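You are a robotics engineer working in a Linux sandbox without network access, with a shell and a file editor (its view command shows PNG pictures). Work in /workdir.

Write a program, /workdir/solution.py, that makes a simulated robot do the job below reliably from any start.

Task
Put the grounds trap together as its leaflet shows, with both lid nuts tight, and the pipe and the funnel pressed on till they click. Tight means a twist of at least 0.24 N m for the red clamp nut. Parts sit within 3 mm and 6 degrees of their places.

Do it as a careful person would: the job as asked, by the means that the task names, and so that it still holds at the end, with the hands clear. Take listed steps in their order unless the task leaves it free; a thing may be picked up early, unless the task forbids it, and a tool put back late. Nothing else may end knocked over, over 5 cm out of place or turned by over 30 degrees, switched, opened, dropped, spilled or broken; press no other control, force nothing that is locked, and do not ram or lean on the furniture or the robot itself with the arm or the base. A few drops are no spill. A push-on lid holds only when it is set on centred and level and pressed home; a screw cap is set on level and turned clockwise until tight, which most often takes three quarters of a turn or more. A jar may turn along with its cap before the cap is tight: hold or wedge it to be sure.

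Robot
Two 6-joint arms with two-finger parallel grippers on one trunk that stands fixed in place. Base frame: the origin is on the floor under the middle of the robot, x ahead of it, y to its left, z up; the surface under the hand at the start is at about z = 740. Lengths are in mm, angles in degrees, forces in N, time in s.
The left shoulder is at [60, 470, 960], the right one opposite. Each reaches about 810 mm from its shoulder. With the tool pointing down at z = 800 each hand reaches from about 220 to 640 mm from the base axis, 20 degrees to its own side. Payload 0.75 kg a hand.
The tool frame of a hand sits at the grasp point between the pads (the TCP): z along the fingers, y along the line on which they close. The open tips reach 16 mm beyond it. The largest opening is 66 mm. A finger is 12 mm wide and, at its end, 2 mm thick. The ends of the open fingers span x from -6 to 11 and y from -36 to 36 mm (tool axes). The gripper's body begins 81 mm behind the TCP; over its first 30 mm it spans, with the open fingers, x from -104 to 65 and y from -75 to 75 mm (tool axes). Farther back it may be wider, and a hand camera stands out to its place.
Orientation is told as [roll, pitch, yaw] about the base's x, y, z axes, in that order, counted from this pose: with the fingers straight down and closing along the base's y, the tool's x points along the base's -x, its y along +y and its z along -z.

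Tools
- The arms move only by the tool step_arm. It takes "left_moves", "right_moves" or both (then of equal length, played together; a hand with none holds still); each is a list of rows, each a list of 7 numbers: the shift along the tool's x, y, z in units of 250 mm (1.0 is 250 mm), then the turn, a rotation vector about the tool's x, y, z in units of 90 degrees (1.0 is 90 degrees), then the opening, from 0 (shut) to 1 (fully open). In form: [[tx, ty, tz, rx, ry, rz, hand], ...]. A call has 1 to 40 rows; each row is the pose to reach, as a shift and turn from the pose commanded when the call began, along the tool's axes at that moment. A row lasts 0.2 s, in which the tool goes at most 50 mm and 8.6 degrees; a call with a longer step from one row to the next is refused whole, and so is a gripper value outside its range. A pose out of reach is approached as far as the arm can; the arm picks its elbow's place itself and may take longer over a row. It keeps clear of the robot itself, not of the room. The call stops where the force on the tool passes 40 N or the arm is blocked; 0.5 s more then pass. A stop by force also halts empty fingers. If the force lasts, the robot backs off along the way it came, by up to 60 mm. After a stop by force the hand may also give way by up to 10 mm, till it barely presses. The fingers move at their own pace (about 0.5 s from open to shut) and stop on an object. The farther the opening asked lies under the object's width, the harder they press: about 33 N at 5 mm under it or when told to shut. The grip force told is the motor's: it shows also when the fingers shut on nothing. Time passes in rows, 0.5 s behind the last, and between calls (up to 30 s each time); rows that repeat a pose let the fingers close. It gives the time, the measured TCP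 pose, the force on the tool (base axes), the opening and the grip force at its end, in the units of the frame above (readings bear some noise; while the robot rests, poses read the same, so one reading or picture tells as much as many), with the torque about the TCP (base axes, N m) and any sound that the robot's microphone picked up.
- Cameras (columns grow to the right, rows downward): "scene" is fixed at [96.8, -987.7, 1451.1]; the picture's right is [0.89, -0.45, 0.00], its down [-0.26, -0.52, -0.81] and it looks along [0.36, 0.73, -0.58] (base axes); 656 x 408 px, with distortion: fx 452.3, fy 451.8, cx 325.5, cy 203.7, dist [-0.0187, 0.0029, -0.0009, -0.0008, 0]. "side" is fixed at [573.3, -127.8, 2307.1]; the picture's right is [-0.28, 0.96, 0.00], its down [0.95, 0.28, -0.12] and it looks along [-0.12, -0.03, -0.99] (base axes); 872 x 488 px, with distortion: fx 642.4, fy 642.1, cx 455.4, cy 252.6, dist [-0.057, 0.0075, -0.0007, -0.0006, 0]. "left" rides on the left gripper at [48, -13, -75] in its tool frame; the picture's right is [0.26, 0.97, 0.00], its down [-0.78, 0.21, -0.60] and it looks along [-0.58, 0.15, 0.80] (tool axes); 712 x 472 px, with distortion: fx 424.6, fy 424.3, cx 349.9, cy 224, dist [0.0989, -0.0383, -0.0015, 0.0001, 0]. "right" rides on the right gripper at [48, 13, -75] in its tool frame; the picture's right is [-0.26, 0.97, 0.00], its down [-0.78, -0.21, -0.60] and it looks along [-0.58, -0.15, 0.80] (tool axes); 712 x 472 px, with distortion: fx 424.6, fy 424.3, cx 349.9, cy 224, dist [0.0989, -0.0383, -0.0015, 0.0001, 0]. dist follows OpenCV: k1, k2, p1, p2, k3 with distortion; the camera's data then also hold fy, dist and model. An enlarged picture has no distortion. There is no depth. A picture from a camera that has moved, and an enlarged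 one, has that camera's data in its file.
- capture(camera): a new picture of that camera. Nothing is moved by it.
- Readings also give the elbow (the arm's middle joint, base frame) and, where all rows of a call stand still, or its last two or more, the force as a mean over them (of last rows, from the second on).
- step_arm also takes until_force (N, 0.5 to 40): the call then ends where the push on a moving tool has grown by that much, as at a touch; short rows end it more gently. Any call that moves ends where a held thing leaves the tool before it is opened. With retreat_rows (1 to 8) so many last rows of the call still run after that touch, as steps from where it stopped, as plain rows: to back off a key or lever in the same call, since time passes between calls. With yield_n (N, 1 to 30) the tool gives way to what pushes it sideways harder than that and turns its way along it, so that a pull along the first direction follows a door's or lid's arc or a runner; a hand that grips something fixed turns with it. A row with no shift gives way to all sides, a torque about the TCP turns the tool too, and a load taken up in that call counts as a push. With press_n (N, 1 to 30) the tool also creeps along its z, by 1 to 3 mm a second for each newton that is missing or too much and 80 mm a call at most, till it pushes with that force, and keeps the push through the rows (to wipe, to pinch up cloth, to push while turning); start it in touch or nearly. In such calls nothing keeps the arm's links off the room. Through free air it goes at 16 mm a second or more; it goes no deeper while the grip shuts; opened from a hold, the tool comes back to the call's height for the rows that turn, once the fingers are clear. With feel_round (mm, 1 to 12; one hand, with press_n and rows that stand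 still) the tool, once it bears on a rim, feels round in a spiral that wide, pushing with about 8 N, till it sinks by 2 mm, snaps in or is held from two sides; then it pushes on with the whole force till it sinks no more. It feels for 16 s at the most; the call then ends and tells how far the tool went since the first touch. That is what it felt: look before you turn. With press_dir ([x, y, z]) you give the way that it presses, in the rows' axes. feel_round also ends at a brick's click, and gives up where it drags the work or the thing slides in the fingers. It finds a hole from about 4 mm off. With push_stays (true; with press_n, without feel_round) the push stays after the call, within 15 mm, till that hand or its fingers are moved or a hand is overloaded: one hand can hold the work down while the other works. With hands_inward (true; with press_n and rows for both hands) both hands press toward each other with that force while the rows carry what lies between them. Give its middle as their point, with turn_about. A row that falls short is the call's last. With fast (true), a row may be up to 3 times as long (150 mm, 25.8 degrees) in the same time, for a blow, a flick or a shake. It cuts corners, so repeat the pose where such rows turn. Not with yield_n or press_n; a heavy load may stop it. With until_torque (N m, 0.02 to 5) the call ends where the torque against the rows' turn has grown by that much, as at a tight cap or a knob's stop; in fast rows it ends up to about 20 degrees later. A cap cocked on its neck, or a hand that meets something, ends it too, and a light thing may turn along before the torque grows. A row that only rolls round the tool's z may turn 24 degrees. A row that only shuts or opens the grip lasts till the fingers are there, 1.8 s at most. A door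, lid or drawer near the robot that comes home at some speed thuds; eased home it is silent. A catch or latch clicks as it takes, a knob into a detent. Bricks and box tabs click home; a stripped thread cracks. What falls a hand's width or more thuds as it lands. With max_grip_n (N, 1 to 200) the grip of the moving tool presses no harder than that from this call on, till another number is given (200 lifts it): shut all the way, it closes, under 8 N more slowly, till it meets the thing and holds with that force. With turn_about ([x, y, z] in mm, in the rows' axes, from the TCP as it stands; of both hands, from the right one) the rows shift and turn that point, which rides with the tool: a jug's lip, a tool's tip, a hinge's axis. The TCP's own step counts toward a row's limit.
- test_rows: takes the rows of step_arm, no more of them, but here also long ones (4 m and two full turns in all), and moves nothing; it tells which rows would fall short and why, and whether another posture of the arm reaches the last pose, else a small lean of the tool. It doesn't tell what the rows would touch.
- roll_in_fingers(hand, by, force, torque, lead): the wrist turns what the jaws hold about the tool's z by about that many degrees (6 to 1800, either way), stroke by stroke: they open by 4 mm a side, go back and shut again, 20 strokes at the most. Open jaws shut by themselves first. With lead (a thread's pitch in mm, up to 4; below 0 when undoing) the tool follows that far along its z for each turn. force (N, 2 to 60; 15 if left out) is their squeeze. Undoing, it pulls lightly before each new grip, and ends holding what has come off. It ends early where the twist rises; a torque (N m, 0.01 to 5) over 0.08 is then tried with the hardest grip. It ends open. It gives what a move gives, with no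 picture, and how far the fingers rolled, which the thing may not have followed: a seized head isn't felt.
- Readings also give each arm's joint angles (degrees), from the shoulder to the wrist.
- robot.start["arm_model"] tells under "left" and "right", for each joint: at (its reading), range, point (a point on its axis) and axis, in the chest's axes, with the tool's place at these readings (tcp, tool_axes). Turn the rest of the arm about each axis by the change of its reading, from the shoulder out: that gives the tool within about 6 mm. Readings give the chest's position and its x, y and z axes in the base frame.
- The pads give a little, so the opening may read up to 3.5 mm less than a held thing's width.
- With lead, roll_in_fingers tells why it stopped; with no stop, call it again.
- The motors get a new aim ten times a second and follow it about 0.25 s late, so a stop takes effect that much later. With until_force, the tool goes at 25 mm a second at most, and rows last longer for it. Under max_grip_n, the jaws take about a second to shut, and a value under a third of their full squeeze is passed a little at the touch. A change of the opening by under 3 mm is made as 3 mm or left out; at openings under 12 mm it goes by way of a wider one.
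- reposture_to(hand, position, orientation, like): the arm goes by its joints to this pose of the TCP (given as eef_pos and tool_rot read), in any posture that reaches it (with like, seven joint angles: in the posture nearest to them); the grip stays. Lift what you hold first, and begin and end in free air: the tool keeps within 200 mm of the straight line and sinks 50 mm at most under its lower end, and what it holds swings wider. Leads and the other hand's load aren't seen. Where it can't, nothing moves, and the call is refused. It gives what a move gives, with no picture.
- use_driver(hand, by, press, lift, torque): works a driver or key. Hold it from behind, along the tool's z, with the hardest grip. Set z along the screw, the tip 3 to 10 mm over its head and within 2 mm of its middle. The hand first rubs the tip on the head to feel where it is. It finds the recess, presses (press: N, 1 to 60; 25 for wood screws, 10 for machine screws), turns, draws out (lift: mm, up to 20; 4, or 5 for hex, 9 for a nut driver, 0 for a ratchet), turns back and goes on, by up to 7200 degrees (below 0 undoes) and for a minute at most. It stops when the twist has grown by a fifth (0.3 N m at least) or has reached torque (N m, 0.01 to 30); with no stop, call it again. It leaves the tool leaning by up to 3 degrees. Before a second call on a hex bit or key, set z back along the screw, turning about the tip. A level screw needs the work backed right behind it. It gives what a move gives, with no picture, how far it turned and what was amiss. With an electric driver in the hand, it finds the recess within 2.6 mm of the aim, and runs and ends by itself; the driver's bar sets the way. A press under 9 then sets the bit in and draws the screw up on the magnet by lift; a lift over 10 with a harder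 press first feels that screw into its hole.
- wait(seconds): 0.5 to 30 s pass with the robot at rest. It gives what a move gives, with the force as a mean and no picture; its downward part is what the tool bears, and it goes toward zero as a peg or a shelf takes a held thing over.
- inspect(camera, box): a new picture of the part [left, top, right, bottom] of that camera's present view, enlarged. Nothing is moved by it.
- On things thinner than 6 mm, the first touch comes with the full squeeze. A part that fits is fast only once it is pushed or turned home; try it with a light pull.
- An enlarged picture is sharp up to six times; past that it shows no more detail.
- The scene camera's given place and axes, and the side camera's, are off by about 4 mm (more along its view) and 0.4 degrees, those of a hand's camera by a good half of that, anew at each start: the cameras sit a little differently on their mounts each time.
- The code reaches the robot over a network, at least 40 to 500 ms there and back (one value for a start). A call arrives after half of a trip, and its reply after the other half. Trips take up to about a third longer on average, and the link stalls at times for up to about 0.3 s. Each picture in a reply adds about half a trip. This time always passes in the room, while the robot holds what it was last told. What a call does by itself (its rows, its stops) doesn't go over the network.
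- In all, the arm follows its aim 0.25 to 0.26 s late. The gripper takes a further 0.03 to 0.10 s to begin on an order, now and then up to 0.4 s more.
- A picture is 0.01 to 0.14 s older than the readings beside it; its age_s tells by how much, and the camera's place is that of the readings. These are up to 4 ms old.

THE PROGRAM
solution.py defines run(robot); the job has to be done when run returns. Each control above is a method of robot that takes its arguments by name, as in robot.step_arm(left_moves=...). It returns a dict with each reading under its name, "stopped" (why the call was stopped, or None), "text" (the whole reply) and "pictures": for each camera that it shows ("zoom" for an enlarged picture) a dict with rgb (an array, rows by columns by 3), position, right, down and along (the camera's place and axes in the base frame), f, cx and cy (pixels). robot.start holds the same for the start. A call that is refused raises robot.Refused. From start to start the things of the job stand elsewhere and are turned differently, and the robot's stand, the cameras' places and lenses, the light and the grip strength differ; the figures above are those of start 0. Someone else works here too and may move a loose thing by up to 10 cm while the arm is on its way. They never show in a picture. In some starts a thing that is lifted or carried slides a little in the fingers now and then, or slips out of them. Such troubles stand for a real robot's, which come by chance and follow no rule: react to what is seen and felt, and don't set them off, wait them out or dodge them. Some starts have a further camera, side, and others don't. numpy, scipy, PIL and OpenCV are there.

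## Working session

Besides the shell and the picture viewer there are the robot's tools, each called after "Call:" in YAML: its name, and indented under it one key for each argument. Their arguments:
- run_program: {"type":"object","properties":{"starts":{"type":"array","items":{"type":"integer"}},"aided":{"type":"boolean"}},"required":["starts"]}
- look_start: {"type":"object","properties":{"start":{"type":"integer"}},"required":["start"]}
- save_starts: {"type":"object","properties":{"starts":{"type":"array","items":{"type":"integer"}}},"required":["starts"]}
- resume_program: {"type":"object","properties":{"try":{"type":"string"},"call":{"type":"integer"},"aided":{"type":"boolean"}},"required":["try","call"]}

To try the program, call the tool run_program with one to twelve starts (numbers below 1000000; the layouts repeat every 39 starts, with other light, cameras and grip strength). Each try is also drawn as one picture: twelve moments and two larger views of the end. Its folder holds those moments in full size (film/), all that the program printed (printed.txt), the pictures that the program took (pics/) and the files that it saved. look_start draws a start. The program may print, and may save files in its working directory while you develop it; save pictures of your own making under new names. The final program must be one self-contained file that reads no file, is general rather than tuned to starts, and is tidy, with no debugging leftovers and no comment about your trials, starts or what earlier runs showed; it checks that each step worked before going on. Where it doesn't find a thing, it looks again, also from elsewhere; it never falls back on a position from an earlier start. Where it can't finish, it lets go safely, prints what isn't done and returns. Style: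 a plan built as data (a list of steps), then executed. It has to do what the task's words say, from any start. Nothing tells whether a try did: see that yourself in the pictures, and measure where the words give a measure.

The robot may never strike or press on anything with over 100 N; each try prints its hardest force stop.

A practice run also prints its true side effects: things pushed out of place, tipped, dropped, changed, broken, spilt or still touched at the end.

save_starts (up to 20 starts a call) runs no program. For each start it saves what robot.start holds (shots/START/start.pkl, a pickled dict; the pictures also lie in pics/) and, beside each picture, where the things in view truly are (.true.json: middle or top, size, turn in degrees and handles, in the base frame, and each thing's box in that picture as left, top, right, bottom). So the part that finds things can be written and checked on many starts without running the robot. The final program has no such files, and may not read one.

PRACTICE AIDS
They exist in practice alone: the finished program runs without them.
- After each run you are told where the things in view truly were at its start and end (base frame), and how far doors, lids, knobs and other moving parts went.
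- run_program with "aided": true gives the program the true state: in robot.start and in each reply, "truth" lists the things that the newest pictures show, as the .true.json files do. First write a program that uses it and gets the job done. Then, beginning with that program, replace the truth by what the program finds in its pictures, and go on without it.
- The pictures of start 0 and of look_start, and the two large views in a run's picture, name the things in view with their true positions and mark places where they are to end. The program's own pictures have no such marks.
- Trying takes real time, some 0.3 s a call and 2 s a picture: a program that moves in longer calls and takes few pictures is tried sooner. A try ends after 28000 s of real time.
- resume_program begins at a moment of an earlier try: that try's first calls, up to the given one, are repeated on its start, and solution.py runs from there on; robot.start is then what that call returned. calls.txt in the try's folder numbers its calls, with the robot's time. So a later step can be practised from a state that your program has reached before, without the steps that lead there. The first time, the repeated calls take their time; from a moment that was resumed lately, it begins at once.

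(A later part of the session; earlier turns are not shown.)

```bash
cd /workdir && ls && wc -l src/* dev/*
```

```text
dev
old
pics
runs
shots
solution.py
src
start0
v
   91 src/a_geom.py
  115 src/b_shape.py
  137 src/c_parts.py
  207 src/d_vision.py
  220 src/e_belief.py
   71 src/f_kin.py
  282 src/g_arm.py
  264 src/h_cell.py
  161 src/j_hand.py
    7 dev/head.py
  128 dev/hook.py
    9 dev/lg.py
   33 dev/lib.py
   11 dev/lk.py
    6 dev/mk.sh
   14 dev/sheet.py
   19 dev/t_cal.py
   15 dev/truth.py
 1790 total
```

```bash
cd /workdir && cat src/a_geom.py src/b_shape.py src/c_parts.py
```

```text
import itertools
from functools import partial

import cv2
import numpy as np
from scipy.linalg import block_diag
from scipy.spatial import ConvexHull
from scipy.spatial.transform import Rotation

# ----------------------------------------------------------------------------------------------
# Poses: 4 x 4 matrices, lengths in mm, angles in degrees
# ----------------------------------------------------------------------------------------------

X, Y, Z = np.eye(3)
DOWN = np.diag([-1.0, 1.0, -1.0])


def norm(v):
    return float(np.linalg.norm(v))


def unit(v):
    return v / np.maximum(np.linalg.norm(v, axis=-1, keepdims=True), 1e-12)


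def wrap(angle, period=360.0):
    return (angle + period / 2) % period - period / 2


def rot(vector):
    """Rotation matrix of a rotation vector in degrees."""
    return cv2.Rodrigues(np.radians(np.asarray(vector, float)))[0]


def rotvec(matrix):
    return Rotation.from_matrix(matrix[:3, :3]).as_rotvec(degrees=True)


def pose(position=(0, 0, 0), rotation=None):
    T = np.eye(4)
    T[:3, 3] = position
    if rotation is not None:
        T[:3, :3] = rotation
    return T


def flat(x, y, z, yaw):
    return pose((x, y, z), rot(Z * yaw))


def yaw_of(T):
    return float(np.degrees(np.arctan2(T[1, 0], T[0, 0])))


def tilt_of(T):
    return float(np.degrees(np.arccos(np.clip(T[2, 2], -1, 1))))


def inv(T):
    return pose(-T[:3, :3].T @ T[:3, 3], T[:3, :3].T)


def apply(T, points):
    return np.asarray(points, float) @ T[:3, :3].T + T[:3, 3]


def shifted(T, shift):
    return pose(T[:3, 3] + shift, T[:3, :3])


def turned(T, vector, pivot=None):
    """T turned by a rotation vector (base axes) about a point, by default its own origin."""
    pivot = T[:3, 3] if pivot is None else np.asarray(pivot, float)
    R = rot(vector)
    return pose(pivot + R @ (T[:3, 3] - pivot), R @ T[:3, :3])


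def gap(A, B):
    """Shift and rotation vector (base axes) that take pose A to pose B."""
    return B[:3, 3] - A[:3, 3], rotvec(B[:3, :3] @ A[:3, :3].T)


def between(A, B, share):
    shift, turn = gap(A, B)
    return shifted(turned(A, turn * share), shift * share)


def swing(a, b):
    """Shortest rotation vector that takes direction a to direction b."""
    axis = np.cross(a, b)
    return unit(axis) * np.degrees(np.arctan2(norm(axis), np.dot(a, b)))


# ----------------------------------------------------------------------------------------------
# Shapes: the edges that a part shows and the solids that hide them
# ----------------------------------------------------------------------------------------------

class Shape:
    """Edges and solids of a part in its own frame; round features stand along its z.

    An edge may have an inward direction: crossing it that way, the picture should change by tone
    (lighter, redder, yellower).
    """

    def __init__(self, tone=(0, 0, 0)):
        self.tone = np.array(tone, float)
        self.marks = np.zeros((0, 10))
        self.boxes, self.cones, self.outlines = [], [], []

    @staticmethod
    def _line(a, b, count, inward):
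        shares = (np.arange(count)[:, None] + 1.0) / (count + 1)
        rest = np.r_[unit(b - a), inward, norm(b - a) / count]
        return np.c_[a + shares * (b - a), np.tile(rest, (count, 1))]

    def line(self, a, b, count, inward=(0, 0, 0)):
        self.marks = np.vstack([self.marks, self._line(np.array(a, float), np.array(b, float), count, inward)])

    def path(self, corners, counts, side=0):
        """Edges from corner to corner; inward is toward (side 1) or away from (-1) their middle."""
        corners = np.array(corners, float)
        middle = (corners.min(0) + corners.max(0)) / 2
        for a, b, count in zip(corners, corners[1:], counts):
            self.line(a, b, count, side * unit(middle - (a + b) / 2))

    def rectangle(self, x0, x1, y0, y1, z, nx, ny, side=0):
        self.path([(x0, y0, z), (x1, y0, z), (x1, y1, z), (x0, y1, z), (x0, y0, z)], [nx, ny, nx, ny], side)

    def ring(self, x, y, z, radius, count, side=0):
        angles = np.arange(count) * 2 * np.pi / count
        out = np.stack([np.cos(angles), np.sin(angles), 0 * angles], 1)
        lengths = np.full(count, 2 * np.pi * radius / count)
        self.marks = np.vstack([self.marks, np.c_[(x, y, z) + radius * out, np.cross(Z, out), -side * out, lengths]])

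    def box(self, xs, ys, zs):
        self.boxes.append(np.sort([xs, ys, zs], axis=1).T)

    def cone(self, x, y, z0, r0, z1, r1, count=0, side=0):
        """A surface of revolution; with a count, its outline is an edge too."""
        self.cones.append((x, y, z0, r0, z1, r1))
        if count:
            self.outlines.append((x, y, z0, r0, z1, r1, count, side))

    def edges(self, eye):
        """Rows of point, tangent, inward direction and length for all edges as seen from eye."""
        marks = [self.marks]
        for x, y, z0, r0, z1, r1, count, side in self.outlines:
            reach = np.hypot(eye[0] - x, eye[1] - y)
            radius = r0 + (r1 - r0) * (eye[2] - z0) / (z1 - z0)
            for way in (-1, 1) if abs(radius) < reach else ():
                angle = np.arctan2(eye[1] - y, eye[0] - x) + way * np.arccos(radius / reach)
                out = np.array([np.cos(angle), np.sin(angle), 0])
                marks.append(self._line((x, y, z0) + r0 * out, (x, y, z1) + r1 * out, count, -side * out))
        return np.vstack(marks)

    def bounds(self):
        """Lowest and highest corner of the box around the solids."""
        cones = [[(x - r, y - r, z0), (x + r, y + r, z1)] for x, y, z0, r0, z1, r1 in self.cones for r in (r0, r1)]
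        corners = np.reshape(self.boxes + cones, (-1, 3))
        return corners.min(0), corners.max(0)

    def distances(self, points):
        """How far points lie outside the solids (below 0: inside); round ones count as filled."""
        best = np.full(len(points), np.inf)
        outs = [np.maximum(low - points, points - high) for low, high in self.boxes]
        for x, y, z0, r0, z1, r1 in self.cones:
            radius = np.interp(points[:, 2], (z0, z1), (r0, r1))
            outs.append(np.c_[np.hypot(points[:, 0] - x, points[:, 1] - y) - radius,
                              np.maximum(z0 - points[:, 2], points[:, 2] - z1)])
        for out in outs:
            best = np.minimum(best, np.linalg.norm(np.maximum(out, 0), axis=1) + np.minimum(out.max(1), 0))
        return best

    def may_hide(self, T, points, eye):
        """Whether the shape, at pose T, comes near any line from the points to eye."""
        low, high = self.bounds()
        middle = apply(T, (low + high) / 2) - eye
        rays = unit(points - eye)
        return bool((np.linalg.norm(middle - rays * (rays @ middle)[:, None], axis=1) < norm(high - low) / 2).any())

    def hides(self, points, eye, grow=-0.2):
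        """Whether the solids, grown by so much, lie between each point and eye."""
        hidden = np.zeros(len(points), bool)
        span = np.linalg.norm(eye - points, axis=1)
        rays = (eye - points) / span[:, None]
        with np.errstate(divide='ignore', invalid='ignore'):
            for low, high in self.boxes:
                a, b = (low - grow - points) / rays, (high + grow - points) / rays
                enter, leave = np.minimum(a, b).max(1), np.maximum(a, b).min(1)
                hidden |= (enter < leave) & (leave > 0) & (enter < span)
            for x, y, z0, r0, z1, r1 in self.cones:
                p = points - (x, y, z0)
                if z0 == z1:
                    t = -p[:, 2] / rays[:, 2]
                    radius = np.linalg.norm(p[:, :2] + t[:, None] * rays[:, :2], axis=1)
                    hidden |= (t > 0.6) & (t < span) & (radius > r0 - grow) & (radius < r1 + grow)
                    continue
                slope = (r1 - r0) / (z1 - z0)
                r, dr = r0 + grow + slope * p[:, 2], slope * rays[:, 2]
                a = (rays[:, :2] ** 2).sum(1) - dr * dr
                b = (p[:, :2] * rays[:, :2]).sum(1) - r * dr
                root = np.sqrt(b * b - a * ((p[:, :2] ** 2).sum(1) - r * r))
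                for t in ((-b - root) / a, (-b + root) / a):
                    height = p[:, 2] + t * rays[:, 2]
                    hidden |= (t > 0.6) & (t < span) & (height > -grow) & (height < z1 - z0 + grow)
        return hidden


# ----------------------------------------------------------------------------------------------
# The kit: each part's origin is the middle of its underside; the tank's x points to its outlet
# ----------------------------------------------------------------------------------------------

TABLE = 740.0
RIM, STUD_X, STUD_TOP, LID_TOP = 128.0, 156.0, 145.5, 132.0
SPIGOT_X, SPIGOT_TOP, INLET_X, INLET_TOP = 99.5, 60.5, -85.0, 22.0
SLOT_X, RAIL_TOP, LEDGE = {'white baffle': -15.0, 'orange baffle': 50.0}, 120.0, 37.0
RACK_FLOOR, RACK_PITCH = 12.0, 56.0


def tank_shape():
    shape = Shape((1, 0, 0))
    length, width, inner_length, inner_width = 140, 85, 137.5, 82.5
    shape.rectangle(-length, length, -width, width, RIM, 36, 22, 1)
    shape.rectangle(-inner_length, inner_length, -inner_width, inner_width, RIM, 36, 22, -1)
    shape.rectangle(-length, length, -width, width, 1, 20, 12)
    shape.rectangle(-inner_length, inner_length, -inner_width, inner_width, 4, 14, 8)
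    shape.path([(x, -width, z) for x, z in ((-62, 49), (62, 49), (62, 96), (-62, 96), (-62, 49))], [12, 6, 12, 6], -1)
    shape.box((-length, length), (-width, width), (0, 4))
    for a in (-1, 1):
        shape.box((a * inner_length, a * length), (-width, width), (0, RIM))
        shape.box((-length, length), (a * inner_width, a * width), (0, RIM))
        shape.box((a * length, a * 171), (-15.4, 15.4), (118, RIM))
        for z in (RIM, 118):
            lug = [(a * x, y, z) for x, y in ((length, -15.4), (171, -15.4), (171, 15.4), (length, 15.4))]
            shape.path(lug, [6, 6, 6], int(z == RIM))
        shape.cone(a * STUD_X, 0, RIM, 3.8, STUD_TOP - 1, 3.8, 4)
        shape.ring(a * STUD_X, 0, STUD_TOP, 3.1, 10, 1)
        for b in (-1, 1):
            shape.line((a * length, b * width, 0), (a * length, b * width, RIM), 12)
            for slot in SLOT_X.values():
                near, far, y = slot + b * 2.76, slot + b * 6.9, a * 74.6
                shape.box((near, far), (y, a * inner_width), (0, RAIL_TOP))
                top = [(near, a * inner_width), (near, y), (far, y), (far, a * inner_width)]
                shape.path([(*corner, RAIL_TOP) for corner in top], [3, 2, 3], 1)
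                for x in (near, far):
                    shape.line((x, y, 5), (x, y, RAIL_TOP), 10)
        shape.box((-inner_length, -24.3), (a * 70.3, a * inner_width), (LEDGE - 3, LEDGE))
        ledge = [(-inner_length, 70.3), (-24.3, 70.3), (-24.3, inner_width), (-inner_length, inner_width)]
        shape.path([(x, a * y, LEDGE) for x, y in ledge], [12, 2, 8])
    shape.ring(SPIGOT_X, 0, SPIGOT_TOP, 14.2, 16, 1)
    shape.ring(SPIGOT_X, 0, SPIGOT_TOP, 11.8, 14, -1)
    shape.cone(SPIGOT_X, 0, 37, 15, SPIGOT_TOP - 1, 14.6, 4)
    shape.box((78, inner_length), (-21, 21), (0, 36))
    shape.box((length, 172), (-15, 15), (6, 36))
    return shape


def lid_shape():
    shape = Shape((-1, 0, 0))
    shape.box((-141, 141), (-86, 86), (0, 4))
    shape.box((-171, 171), (-18.5, 18.5), (0, 4))
    for a in (-1, 1):
        for z in (0.3, 3.7):
            shape.line((-139, a * 86, z), (139, a * 86, z), 30, -a * Y)
            shape.line((a * 171, -17, z), (a * 171, 17, z), 5, -a * X)
            for b in (-1, 1):
                shape.line((a * 141, b * 20, z), (a * 141, b * 84, z), 9, -a * X)
                shape.line((a * 143, b * 18.5, z), (a * 169, b * 18.5, z), 5, -b * Y)
        shape.ring(a * STUD_X, 0, 4, 4.8, 10)
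        shape.box((a * 25, a * 35.5), (-6, 6), (0, 36))
        for x, y in itertools.product((25, 35.5), (-6, 6)):
            shape.line((a * x, y, 4), (a * x, y, 24), 3)
    shape.box((-36, 36), (-6, 6), (24, 36))
    shape.rectangle(-35.5, 35.5, -5.9, 5.9, 35.6, 12, 3)
    shape.rectangle(-25, 25, -5.9, 5.9, 24, 8, 1)
    shape.ring(INLET_X, 0, INLET_TOP, 11.6, 16)
    shape.ring(INLET_X, 0, INLET_TOP, 8.7, 14, 1)
    shape.cone(INLET_X, 0, 4, 12.9, 17, 12.9, 3)
    shape.cone(INLET_X, 0, 17, 12.9, INLET_TOP, 11.6, 2)
    shape.rectangle(-120, -50, -65, -39, 4, 12, 6, -1)
    shape.rectangle(62.6, 126.6, -59, -45, 4, 12, 4, -1)
    return shape


def basket_shape():
    shape = Shape((0, -1, 0))
    shape.rectangle(-52, 52, -77, 77, 80, 14, 20, 1)
    shape.rectangle(-49, 49, -74, 74, 80, 14, 20)
    shape.rectangle(-52, 52, -77, 77, 0, 10, 14, 1)
    shape.box((-52, 52), (-77, 77), (0, 3))
    shape.box((-52, 52), (-6.1, 6.1), (63.4, 79))
    for a in (-1, 1):
        shape.box((a * 49, a * 52), (-77, 77), (0, 80))
        shape.box((-52, 52), (a * 74, a * 77), (0, 80))
        for b, z in ((-1, 63.4), (1, 79)):
            shape.line((a * 52, b * 77, 0), (a * 52, b * 77, 80), 8)
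            shape.line((-49, a * 6.1, z), (49, a * 6.1, z), 12)
    return shape


def baffle_shape(tone, slotted):
    shape = Shape(tone)
    shape.box((-2, 2), (-81, 81), (0, 101.5))
    shape.box((-5.3, 5.3), (-30, 30), (101.5, 118.5))
    for a in (-1, 1):
        plate = [(-30, 101.5), (-81, 101.5), (-81, 0), (81, 0), (81, 101.5), (30, 101.5)]
        shape.path([(2 * a, y, z) for y, z in plate], [8, 16, 22, 16, 8], 1)
        shape.path([(5.2 * a, y, z) for y, z in ((-30, 102), (-30, 118.5), (30, 118.5), (30, 102))], [4, 9, 4], 1)
        shape.line((-5, a * 30, 118.5), (5, a * 30, 118.5), 2)
        for middle, side in itertools.product(11.75 * np.arange(-5, 6), (-3.7, 3.7)) if slotted else ():
            shape.line((2 * a, middle + side, 22), (2 * a, middle + side, 85), 2)
    return shape


def pipe_shape():
    shape = Shape((1, 0, 0))
    for z in (0, 70):
        shape.ring(0, 0, z, 19.3, 28)
        shape.ring(0, 0, z, 16.7, 22, -1)
        shape.cone(0, 0, z, 16.7, z, 19.3)
    shape.cone(0, 0, 0, 19.5, 70, 19.5, 16)
    return shape


def funnel_shape():
    shape = Shape((0, -0.5, -1))
    shape.ring(0, 0, 50, 27.9, 32, 1)
    shape.ring(0, 0, 50, 25.3, 28)
    shape.ring(0, 0, 0, 16.6, 20, 1)
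    shape.cone(0, 0, 0, 16.6, 20, 16.6, 5, 1)
    shape.cone(0, 0, 20, 16.6, 45, 27.9, 6, 1)
    shape.cone(0, 0, 45, 27.9, 50, 27.9, 2, 1)
    return shape


def nut_shape():
    shape = Shape((0, 1, 0))
    shape.ring(0, 0, 15.7, 16.2, 30, 1)
    shape.ring(0, 0, 0.3, 16.2, 30, 1)
    shape.ring(0, 0, 16, 4.1, 16)
    shape.cone(0, 0, 0, 16.5, 16, 16.5, 4, 1)
    shape.cone(0, 0, 16, 4.1, 16, 16.5)
    return shape
```

```bash
cd /workdir && cat src/d_vision.py src/e_belief.py
```

```text
# ----------------------------------------------------------------------------------------------
# Pictures, and the edges in them
# ----------------------------------------------------------------------------------------------

def camera_pose(picture):
    u, _, vt = np.linalg.svd(np.column_stack([picture['right'], picture['down'], picture['along']]))
    return pose(picture['position'], u @ vt)


class Lens:
    """A camera's projection; T is where it stands."""

    def __init__(self, picture, T):
        self.T = T
        self.height, self.width = picture['rgb'].shape[:2]
        self.f = np.array([picture['f'], picture.get('fy', picture['f'])], float)
        self.middle = np.array([picture['cx'], picture['cy']], float)
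        self.dist = np.asarray(picture.get('dist', np.zeros(5)), float)

    def eye(self):
        return self.T[:3, 3]

    def pixels(self, local):
        """Pixels of points given in the camera's axes; far outside the picture if not in front."""
        xy = local[..., :2] / np.maximum(local[..., 2:], 1e-3)
        k1, k2, p1, p2, k3 = self.dist
        x, y = xy[..., 0], xy[..., 1]
        r = np.minimum(x * x + y * y, 1.6)
        bent = np.stack([x * k + 2 * p1 * x * y + p2 * (r + 2 * x * x),
                         y * k + 2 * p2 * x * y + p1 * (r + 2 * y * y)], -1)
        return np.clip(bent * self.f + self.middle, -2e4, 2e4)

    def project(self, points):
        return self.pixels(apply(inv(self.T), points))

    def rays(self, pixels):
        flat_pixels = ((np.asarray(pixels, float) - self.middle) / self.f).reshape(-1, 1, 2)
        xy = cv2.undistortPoints(flat_pixels, np.eye(3), self.dist).reshape(-1, 2)
        return unit(np.c_[xy, np.ones(len(xy))] @ self.T[:3, :3].T)

    def on_plane(self, pixels, z):
        rays = self.rays(pixels)
        return self.eye() + rays * ((z - self.eye()[2]) / rays[:, 2:])

    def inside(self, pixels, margin=3):
        return ((pixels >= margin) & (pixels < (self.width - margin, self.height - margin))).all(-1)

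    def shows(self, pixels):
        return self.inside(pixels)


class View(Lens):
    """A picture; locate() gives its camera's present pose and how that depends on the beliefs."""

    BINS = 8
    TONES = np.array([[1, 1, 1], [1.5, -1.5, 0], [0.9, 0.9, -1.8]], np.float32) / 3

    def __init__(self, picture, locate):
        super().__init__(picture, locate()[0])
        self.rgb, self.locate, self.stale = picture['rgb'], locate, False
        self.free = np.ones((self.height, self.width), np.uint8)
        logs = np.log(self.rgb.astype(np.float32) + 25)
        self.tones = cv2.GaussianBlur(cv2.transform(logs, self.TONES), (0, 0), 0.6)
        steps = np.linalg.norm(self.tones[::3, 2:] - self.tones[::3, :-2], axis=2)
        self.grain = max(float(np.median(np.append(steps[steps > 0], 0))) / 2, 0.002)
        self._slopes = {}

    def refresh(self):
        self.T, self.J = self.locate()

    def sample(self, layer, pixels):
        u, v = np.rint(pixels[..., 0]).astype(int), np.rint(pixels[..., 1]).astype(int)
        return layer[np.clip(v, 0, self.height - 1), np.clip(u, 0, self.width - 1)]

    def shows(self, pixels):
        """Whether pixels lie in the picture and not on the robot."""
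        return self.inside(pixels) & (self.sample(self.free, pixels) > 0)

    def blank(self, points, margin):
        """Leave out the convex hull of points (base frame), with a margin in pixels."""
        points = (points[:, None] + points[None]).reshape(-1, 3) / 2
        local = apply(inv(self.T), points)
        if (local[:, 2] > 2).sum() > 2:
            hull = cv2.convexHull(np.rint(self.pixels(local[local[:, 2] > 2])).astype(np.int32))
            cv2.fillConvexPoly(self.free, hull, 0)
            cv2.polylines(self.free, [hull], True, 0, int(2 * min(margin, 100)) + 1)

    def slopes(self, blur):
        """For each edge direction, a map of how clearly such an edge lies within blur pixels."""
        if blur not in self._slopes:
            gx, gy = (cv2.Sobel(self.tones, cv2.CV_32F, *order, scale=1 / 8) for order in ((1, 0), (0, 1)))
            xx, yy, xy = (gx * gx).sum(2), (gy * gy).sum(2), (gx * gy).sum(2)
            a, b = cv2.blur(xx - yy, (3, 3)), cv2.blur(2 * xy, (3, 3))
            power = np.hypot(a, b)
            clear = power / (power + (3 * self.grain + 0.006) ** 2) * cv2.erode(self.free, np.ones((5, 5), np.uint8))
            direction = np.arctan2(b, a)
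            disc = cv2.getStructuringElement(cv2.MORPH_ELLIPSE, (2 * blur + 1,) * 2)
            maps = []
            for k in range(self.BINS):
                agree = np.maximum(np.cos(direction - np.float32(2 * np.pi * k / self.BINS)), 0)
                near = cv2.dilate((clear * agree * agree * agree).astype(np.float32), disc)
                maps.append(cv2.GaussianBlur(near, (0, 0), 0.6 * blur))
            maps = np.array(maps)
            self._slopes[blur] = maps - 0.7 * maps.mean(0)
        return self._slopes[blur]

    def sweep(self, pixels, normals, weights, span, blur):
        """How well edges agree with the picture as they are shifted by up to span steps of blur pixels."""
        maps = self.slopes(blur)
        bins = np.rint(np.arctan2(normals[:, 1], normals[:, 0]) / np.pi * self.BINS).astype(int) % self.BINS
        score = np.zeros((2 * span + 1, 2 * span + 1), np.float32)
        corners = np.rint(pixels).astype(int) - span * blur
        firsts = np.maximum(-(corners // blur), 0)
        for k, (u, v), (i, j), weight in zip(bins, corners.tolist(), firsts.tolist(), weights / weights.sum()):
            window = maps[k, v + j * blur:max(v + 2 * span * blur + 1, 0):blur,
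                          u + i * blur:max(u + 2 * span * blur + 1, 0):blur]
            score[j:j + window.shape[0], i:i + window.shape[1]] += np.float32(weight) * window
        return score

    def crossings(self, pixels, normals, tones, reach, keep=5):
        """Offsets and clarity of the strongest edges on lines through pixels along normals.

        An edge counts less where the picture changes against the expected tone.
        """
        offsets = np.arange(-int(reach) - 2, int(reach) + 3, dtype=float)
        along = np.c_[-normals[:, 1], normals[:, 0]]
        profile = 0
        for side in (-1.5, 0, 1.5):
            at = ((pixels + side * along)[:, None] + offsets[:, None] * normals[:, None]).astype(np.float32)
            profile = profile + cv2.remap(self.tones, at, None, cv2.INTER_CUBIC, borderMode=cv2.BORDER_REPLICATE)
        change = (profile[:, 2:] - profile[:, :-2]) / 6
        slope = np.linalg.norm(change, axis=2)
        left, peak, right = slope[:, :-2], slope[:, 1:-1], slope[:, 2:]
        places = offsets[2:-2] + np.clip(0.5 * (right - left) / np.maximum(2 * peak - left - right, 1e-9), -1, 1)
        clarity = peak ** 2 / (peak ** 2 + (2.5 * self.grain + 0.004) ** 2)
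        clarity *= (peak > left) & (peak >= right) & (peak > 1.5 * self.grain)
        clarity *= self.shows(pixels[:, None] + places[..., None] * normals[:, None])
        clarity *= np.where((change[:, 1:-1] * tones[:, None]).sum(2) < -0.25 * peak, 0.25, 1)
        clarity *= 0.6 + 0.4 * peak / np.maximum(peak.max(1, keepdims=True), 1e-9)
        best = np.argsort(-clarity, axis=1)[:, :keep]
        return np.take_along_axis(places, best, 1), np.take_along_axis(clarity, best, 1)


class Trace:
    """The edges of one body that one view should show, with screens standing in the way."""

    def __init__(self, view, body, screens=()):
        self.view, self.body = view, body
        eye = apply(inv(body.T), view.eye())
        marks = body.shape.edges(eye)
        points, tangents, inward, lengths = marks[:, :3], marks[:, 3:6], marks[:, 6:9], marks[:, 9]
        world = apply(body.T, points)
        pixels = view.project(world)
        index = np.flatnonzero(view.shows(pixels))
        index = index[~body.shape.hides(points[index], eye)]
        for other in screens:
            if other is not body and other.shape.may_hide(other.T, world[index], view.eye()):
                back = inv(other.T)
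                index = index[~other.shape.hides(apply(back, world[index]), apply(back, view.eye()), 0.1)]
        ahead = view.project(apply(body.T, points[index] + 0.1 * tangents[index])) - pixels[index]
        scale = view.f[0] / np.linalg.norm(points[index] - eye, axis=1)
        stretch = np.linalg.norm(ahead, axis=1) / (0.1 * scale)
        good = stretch > 0.15
        index = index[good]
        self.points, self.pixels, self.scale = points[index], pixels[index], scale[good]
        self.normals = unit(np.c_[ahead[good, 1], -ahead[good, 0]])
        self.lengths = np.minimum(lengths[index], 8) * stretch[good]
        self.seen = float(self.lengths.sum())
        self.centre = world[index].mean(0) if len(index) else body.T[:3, 3]
        across = view.project(apply(body.T, self.points + 0.1 * inward[index])) - self.pixels
        self.tones = np.sign(((across * self.normals).sum(1)).round(6))[:, None] * body.shape.tone
        self.noise = np.hypot(0.55, 0.22 * self.scale)

    def flow(self):
        """How the pixels move as the body shifts and turns about centre (points x 2 x 6)."""
        world = apply(self.body.T, self.points)
        here = self.view.project(world)
        shifts = np.stack([self.view.project(world + 0.05 * axis) - here for axis in (X, Y, Z)], 2) / 0.05
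        return np.concatenate([shifts, np.radians(np.cross((world - self.centre)[:, None], shifts))], 2)

    def search(self, reach):
        """Find the picture's edges within reach (mm) of where the shape's edges lie."""
        self.reach = np.clip(reach * self.scale, 3, 60)
        self.offsets, self.clarity = self.view.crossings(self.pixels, self.normals, self.tones, self.reach.max())
        self.levers = np.einsum('ni,nij->nj', self.normals, self.flow())

    def odds(self, narrow):
        """Each point's ways (pixels) to the edges that were found, and the odds that they are its own."""
        moved = ((self.view.project(apply(self.body.T, self.points)) - self.pixels) * self.normals).sum(1)
        ways = self.offsets - moved[:, None]
        width = np.maximum(self.reach * narrow, self.noise)
        return ways, self.clarity * np.exp(-0.5 * (ways / width[:, None]) ** 2)

    def pull(self, narrow):
        """Normal equations for the body's shift and turn as the camera sees them."""
        ways, odds = self.odds(narrow)
        total = odds.sum(1)
        weights = total / (total + 0.15) * self.lengths / 12 / self.noise ** 2
        way = (odds * ways).sum(1) / (total + 1e-9)
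        return self.levers.T @ (self.levers * weights[:, None]), self.levers.T @ (weights * way)

    def match(self):
        """The share of the edges that the picture shows where they should be."""
        return float(self.odds(0.25)[1].max(1) @ self.lengths / self.seen)


# ----------------------------------------------------------------------------------------------
# Beliefs: one Kalman filter over the poses of parts and cameras and the arms' errors
# ----------------------------------------------------------------------------------------------

def twists(point, axes=np.eye(3)):
    """Twists about the base's origin of unit shifts along axes and unit turns about them at point."""
    J = np.zeros((6, 6))
    J[:3, :3] = J[3:, 3:] = axes
    J[:3, 3:] = np.radians(np.cross(point, axes.T)).T
    return J


class Numbers:
    """Some numbers among the beliefs."""

    def __init__(self, beliefs, spread):
        self.value, self.spread = np.zeros(len(spread)), np.array(spread, float)
        beliefs.add(self, spread)

    def nudge(self, step):
        self.value = self.value + step


class Body:
    """A pose among the beliefs: of a fixed camera or a part, which may be in an arm's hand.

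    It counts as seen where a view shows at least so many mm of its edges, and enough of them match.
    """

    least, enough = 40.0, 0.4

    def __init__(self, beliefs, shape=None):
        self.beliefs, self.shape, self.holder, self.pivot = beliefs, shape, None, np.zeros(3)
        self.value = self.T = np.eye(4)
        beliefs.add(self, np.zeros(6))

    def put(self, T, spread, holder=None, pivot=(0, 0, 0)):
        """Start afresh at pose T; spread is the doubt in its shifts and its turns about pivot.

        With a holder, T and spread are in the axes of that arm's tool.
        """
        self.value, self.holder, self.pivot = T, holder, np.array(pivot, float)
        self.beliefs.reset(self, spread)
        self.refresh()

    def nudge(self, step):
        self.value = shifted(turned(self.value, step[3:], apply(self.value, self.pivot)), step[:3])

    def locate(self):
        """The pose in the base frame, and its twist for a change in each of the beliefs."""
        parent, J = self.holder.locate() if self.holder else (np.eye(4), self.beliefs.no_twist())
        T = parent @ self.value
        J[:, self.slot] = twists(apply(T, self.pivot), parent[:3, :3])
        return T, J

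    def refresh(self):
        self.T, self.J = self.locate()


class Beliefs:
    """All that is estimated, with its covariance P, and the ways to correct it by pictures."""

    def __init__(self):
        self.blocks, self.P, self.moved = [], np.zeros((0, 0)), np.zeros(0)
        self.chance = np.random.default_rng(0)

    def add(self, block, spread):
        block.slot = slice(len(self.P), len(self.P) + len(spread))
        self.blocks.append(block)
        self.P, self.moved = np.pad(self.P, (0, len(spread))), np.pad(self.moved, (0, len(spread)))
        self.reset(block, spread)

    def no_twist(self):
        return np.zeros((6, len(self.P)))

    def reset(self, block, spread, keep=0.0):
        """Keep only a share of what ties a block to the others, and add to its doubt."""
        self.P = self.P.copy()
        self.P[block.slot] *= keep
        self.P[:, block.slot] *= keep
        self.P[block.slot, block.slot] += np.diag(np.square(spread))

    def loosen(self, block, spread):
        self.reset(block, spread, 1.0)

    def save(self):
        return self.P, self.moved, [block.value for block in self.blocks]

    def restore(self, saved):
        self.P, self.moved, values = saved
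        for block, value in zip(self.blocks, values):
            block.value = value

    @staticmethod
    def relative(J, other, point):
        """Shift and turn, about point, of one thing against another for a change in each belief."""
        return twists(-point) @ (J - other)

    def doubt(self, body, other, point):
        """Standard deviation of body's shift and turn against other, about point."""
        G = self.relative(body.locate()[1], other.locate()[1], point)
        return np.sqrt(np.maximum(np.diag(G @ self.P @ G.T), 0))

    def _step(self, pulls, origin):
        """One Gauss-Newton step on pulls, with P as the covariance about origin; gives the surprise."""
        rows, Hs, gs = [], [], []
        for trace, (H, g) in pulls:
            sight = trace.centre - trace.view.eye()
            floor = np.diag(np.repeat([0.7, 0.15] if trace.view.stale else [0.12, 0.04], 3) ** 2)
            floor[:3, :3] += np.outer(sight, sight) * 0.002 ** 2
            soften = np.linalg.inv(np.eye(6) + H @ floor)
            rows.append(self.relative(trace.body.J, trace.view.J, trace.centre))
            Hs.append(soften @ H)
            gs.append(soften @ g)
        G, H, done = np.vstack(rows), block_diag(*Hs), self.moved - origin
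        PG = self.P @ G.T
        gain = np.linalg.inv(np.eye(len(H)) + H @ G @ PG)
        strain = gain @ (np.concatenate(gs) + H @ G @ done)
        step = PG @ strain - done
        self.moved = self.moved + step
        for block in self.blocks:
            block.nudge(step[block.slot])
        for item in {item for trace, _ in pulls for item in (trace.view, trace.body)}:
            item.refresh()
        self._gained = PG, gain @ H
        return float(strain @ G @ PG @ strain)

    def _fit(self, pairs, screens, reaches, origin):
        """Lay the bodies' edges on those of the views; gives the last traces and the surprise."""
        traces, surprise = [], 0.0
        for reach in reaches:
            traces = [trace for trace in (Trace(view, body, screens) for view, body in pairs) if trace.seen > 15]
            if not traces:
                return [], 0.0
            for trace in traces:
                trace.search(reach)
            for narrow in (0.6, 0.5, 0.4, 0.33, 0.25, 0.25):
                surprise = self._step([(trace, trace.pull(narrow)) for trace in traces], origin)
        PG, weight = self._gained
        self.P = self.P - PG @ ((weight + weight.T) / 2) @ PG.T
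        return traces, surprise

    def _guesses(self, trace, count):
        """Likely shifts and turns of a body in a view, and the reach (mm) that a fit from them needs."""
        G = self.relative(trace.body.J, trace.view.J, trace.centre)
        cover = G @ self.P @ G.T + 1e-6 * np.eye(6)
        some = np.arange(0, len(trace.points), len(trace.points) // 160 + 1)
        flow, scale = trace.flow()[some], float(np.median(trace.scale))
        slide = flow.mean(0)
        wander = slide @ cover @ slide.T
        bend = np.sqrt(np.einsum('nij,jk,nik->n', flow - slide, cover, flow - slide).mean())
        far = np.sqrt(np.linalg.eigvalsh(wander)[-1])
        if max(far, bend) < max(0.7 * scale, 1.2):
            return [np.zeros(6)], 2.5
        blur = int(np.clip(max(far / 5, bend / 4, scale * 0.7), 1, 8))
        span = int(min(3.2 * far, 220) / blur) + 2
        shifts = np.stack(np.meshgrid(*[np.arange(-span, span + 1) * blur] * 2), -1)
        follow = cover @ slide.T @ np.linalg.inv(wander)
        unlikely = np.einsum('abi,ij,abj->ab', shifts, np.linalg.inv(wander + blur ** 2 * np.eye(2)), shifts)
        shapes = self.chance.multivariate_normal(np.zeros(6), cover, int(np.clip(8 * (bend / blur) ** 2, 1, 60)))
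        shapes[0], found = 0, []
        for twist in shapes - shapes @ (follow @ slide).T:
            moved = shifted(turned(trace.body.T, twist[3:], trace.centre), twist[:3])
            pixels = trace.view.project(apply(moved, trace.points[some]))
            score = trace.view.sweep(pixels, trace.normals[some], trace.lengths[some], span, blur) - 0.006 * unlikely
            for _ in range(count):
                v, u = np.unravel_index(score.argmax(), score.shape)
                found.append((score[v, u], pixels + shifts[v, u] - trace.pixels[some]))
                score[max(v - 2, 0):v + 3, max(u - 2, 0):u + 3] = -np.inf
        ways = []
        for _, way in sorted(found, key=lambda entry: -entry[0]):
            if len(ways) < count and all(np.abs(way - other).mean() > 1.5 * blur for other in ways):
                ways.append(way)
        A = flow.reshape(-1, 6)
        solver = np.linalg.solve(A.T @ A + len(A) * 0.1 * blur ** 2 * np.linalg.inv(cover), A.T)
        return [solver @ way.ravel() for way in ways], float(np.clip(2.5 * blur / scale, 3, 12))

    def lock(self, view, body, screens, count=3):
        """Look for a body in a view, about where it is believed to be; gives the match if found, else 0."""
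        for item in (view, body, *screens):
            item.refresh()
        trace = Trace(view, body, screens)
        if trace.seen < body.least:
            return 0.0
        start = best = self.save()
        merit, match = -np.inf, 0.0
        guesses, reach = self._guesses(trace, count)
        for twist in guesses:
            firm = np.diag([1e2] * 6)
            self._step([(trace, (firm, firm @ twist))], start[1])
            for screen in screens:
                screen.refresh()
            traces, surprise = self._fit([(view, body)], screens, sorted({reach, 2.5, 1.2}, reverse=True), start[1])
            if traces and traces[0].seen >= body.least and surprise < 45:
                share = traces[0].match()
                if share > body.enough and share - 0.004 * surprise > merit:
                    merit, match, best = share - 0.004 * surprise, share, self.save()
            self.restore(start)
            view.refresh()
            body.refresh()
        self.restore(best)
        for item in (view, body, *screens):
            item.refresh()
        return match

    def observe(self, views, bodies, screens):
        """Correct the beliefs by the views; gives the match of each view and body that agree."""
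        P, origin = self.P, self.moved
        matches = {(view, body): self.lock(view, body, screens) for body in bodies
                   for view in sorted(views, key=lambda view: -Trace(view, body, screens).seen)}
        matches = {pair: match for pair, match in matches.items() if match}
        if len(matches) > 1:
            locked, self.P = self.save(), P
            if not self._fit(list(matches), screens, (2, 1.2), origin)[0]:
                self.restore(locked)
        for item in (*views, *screens):
            item.refresh()
        return matches
```

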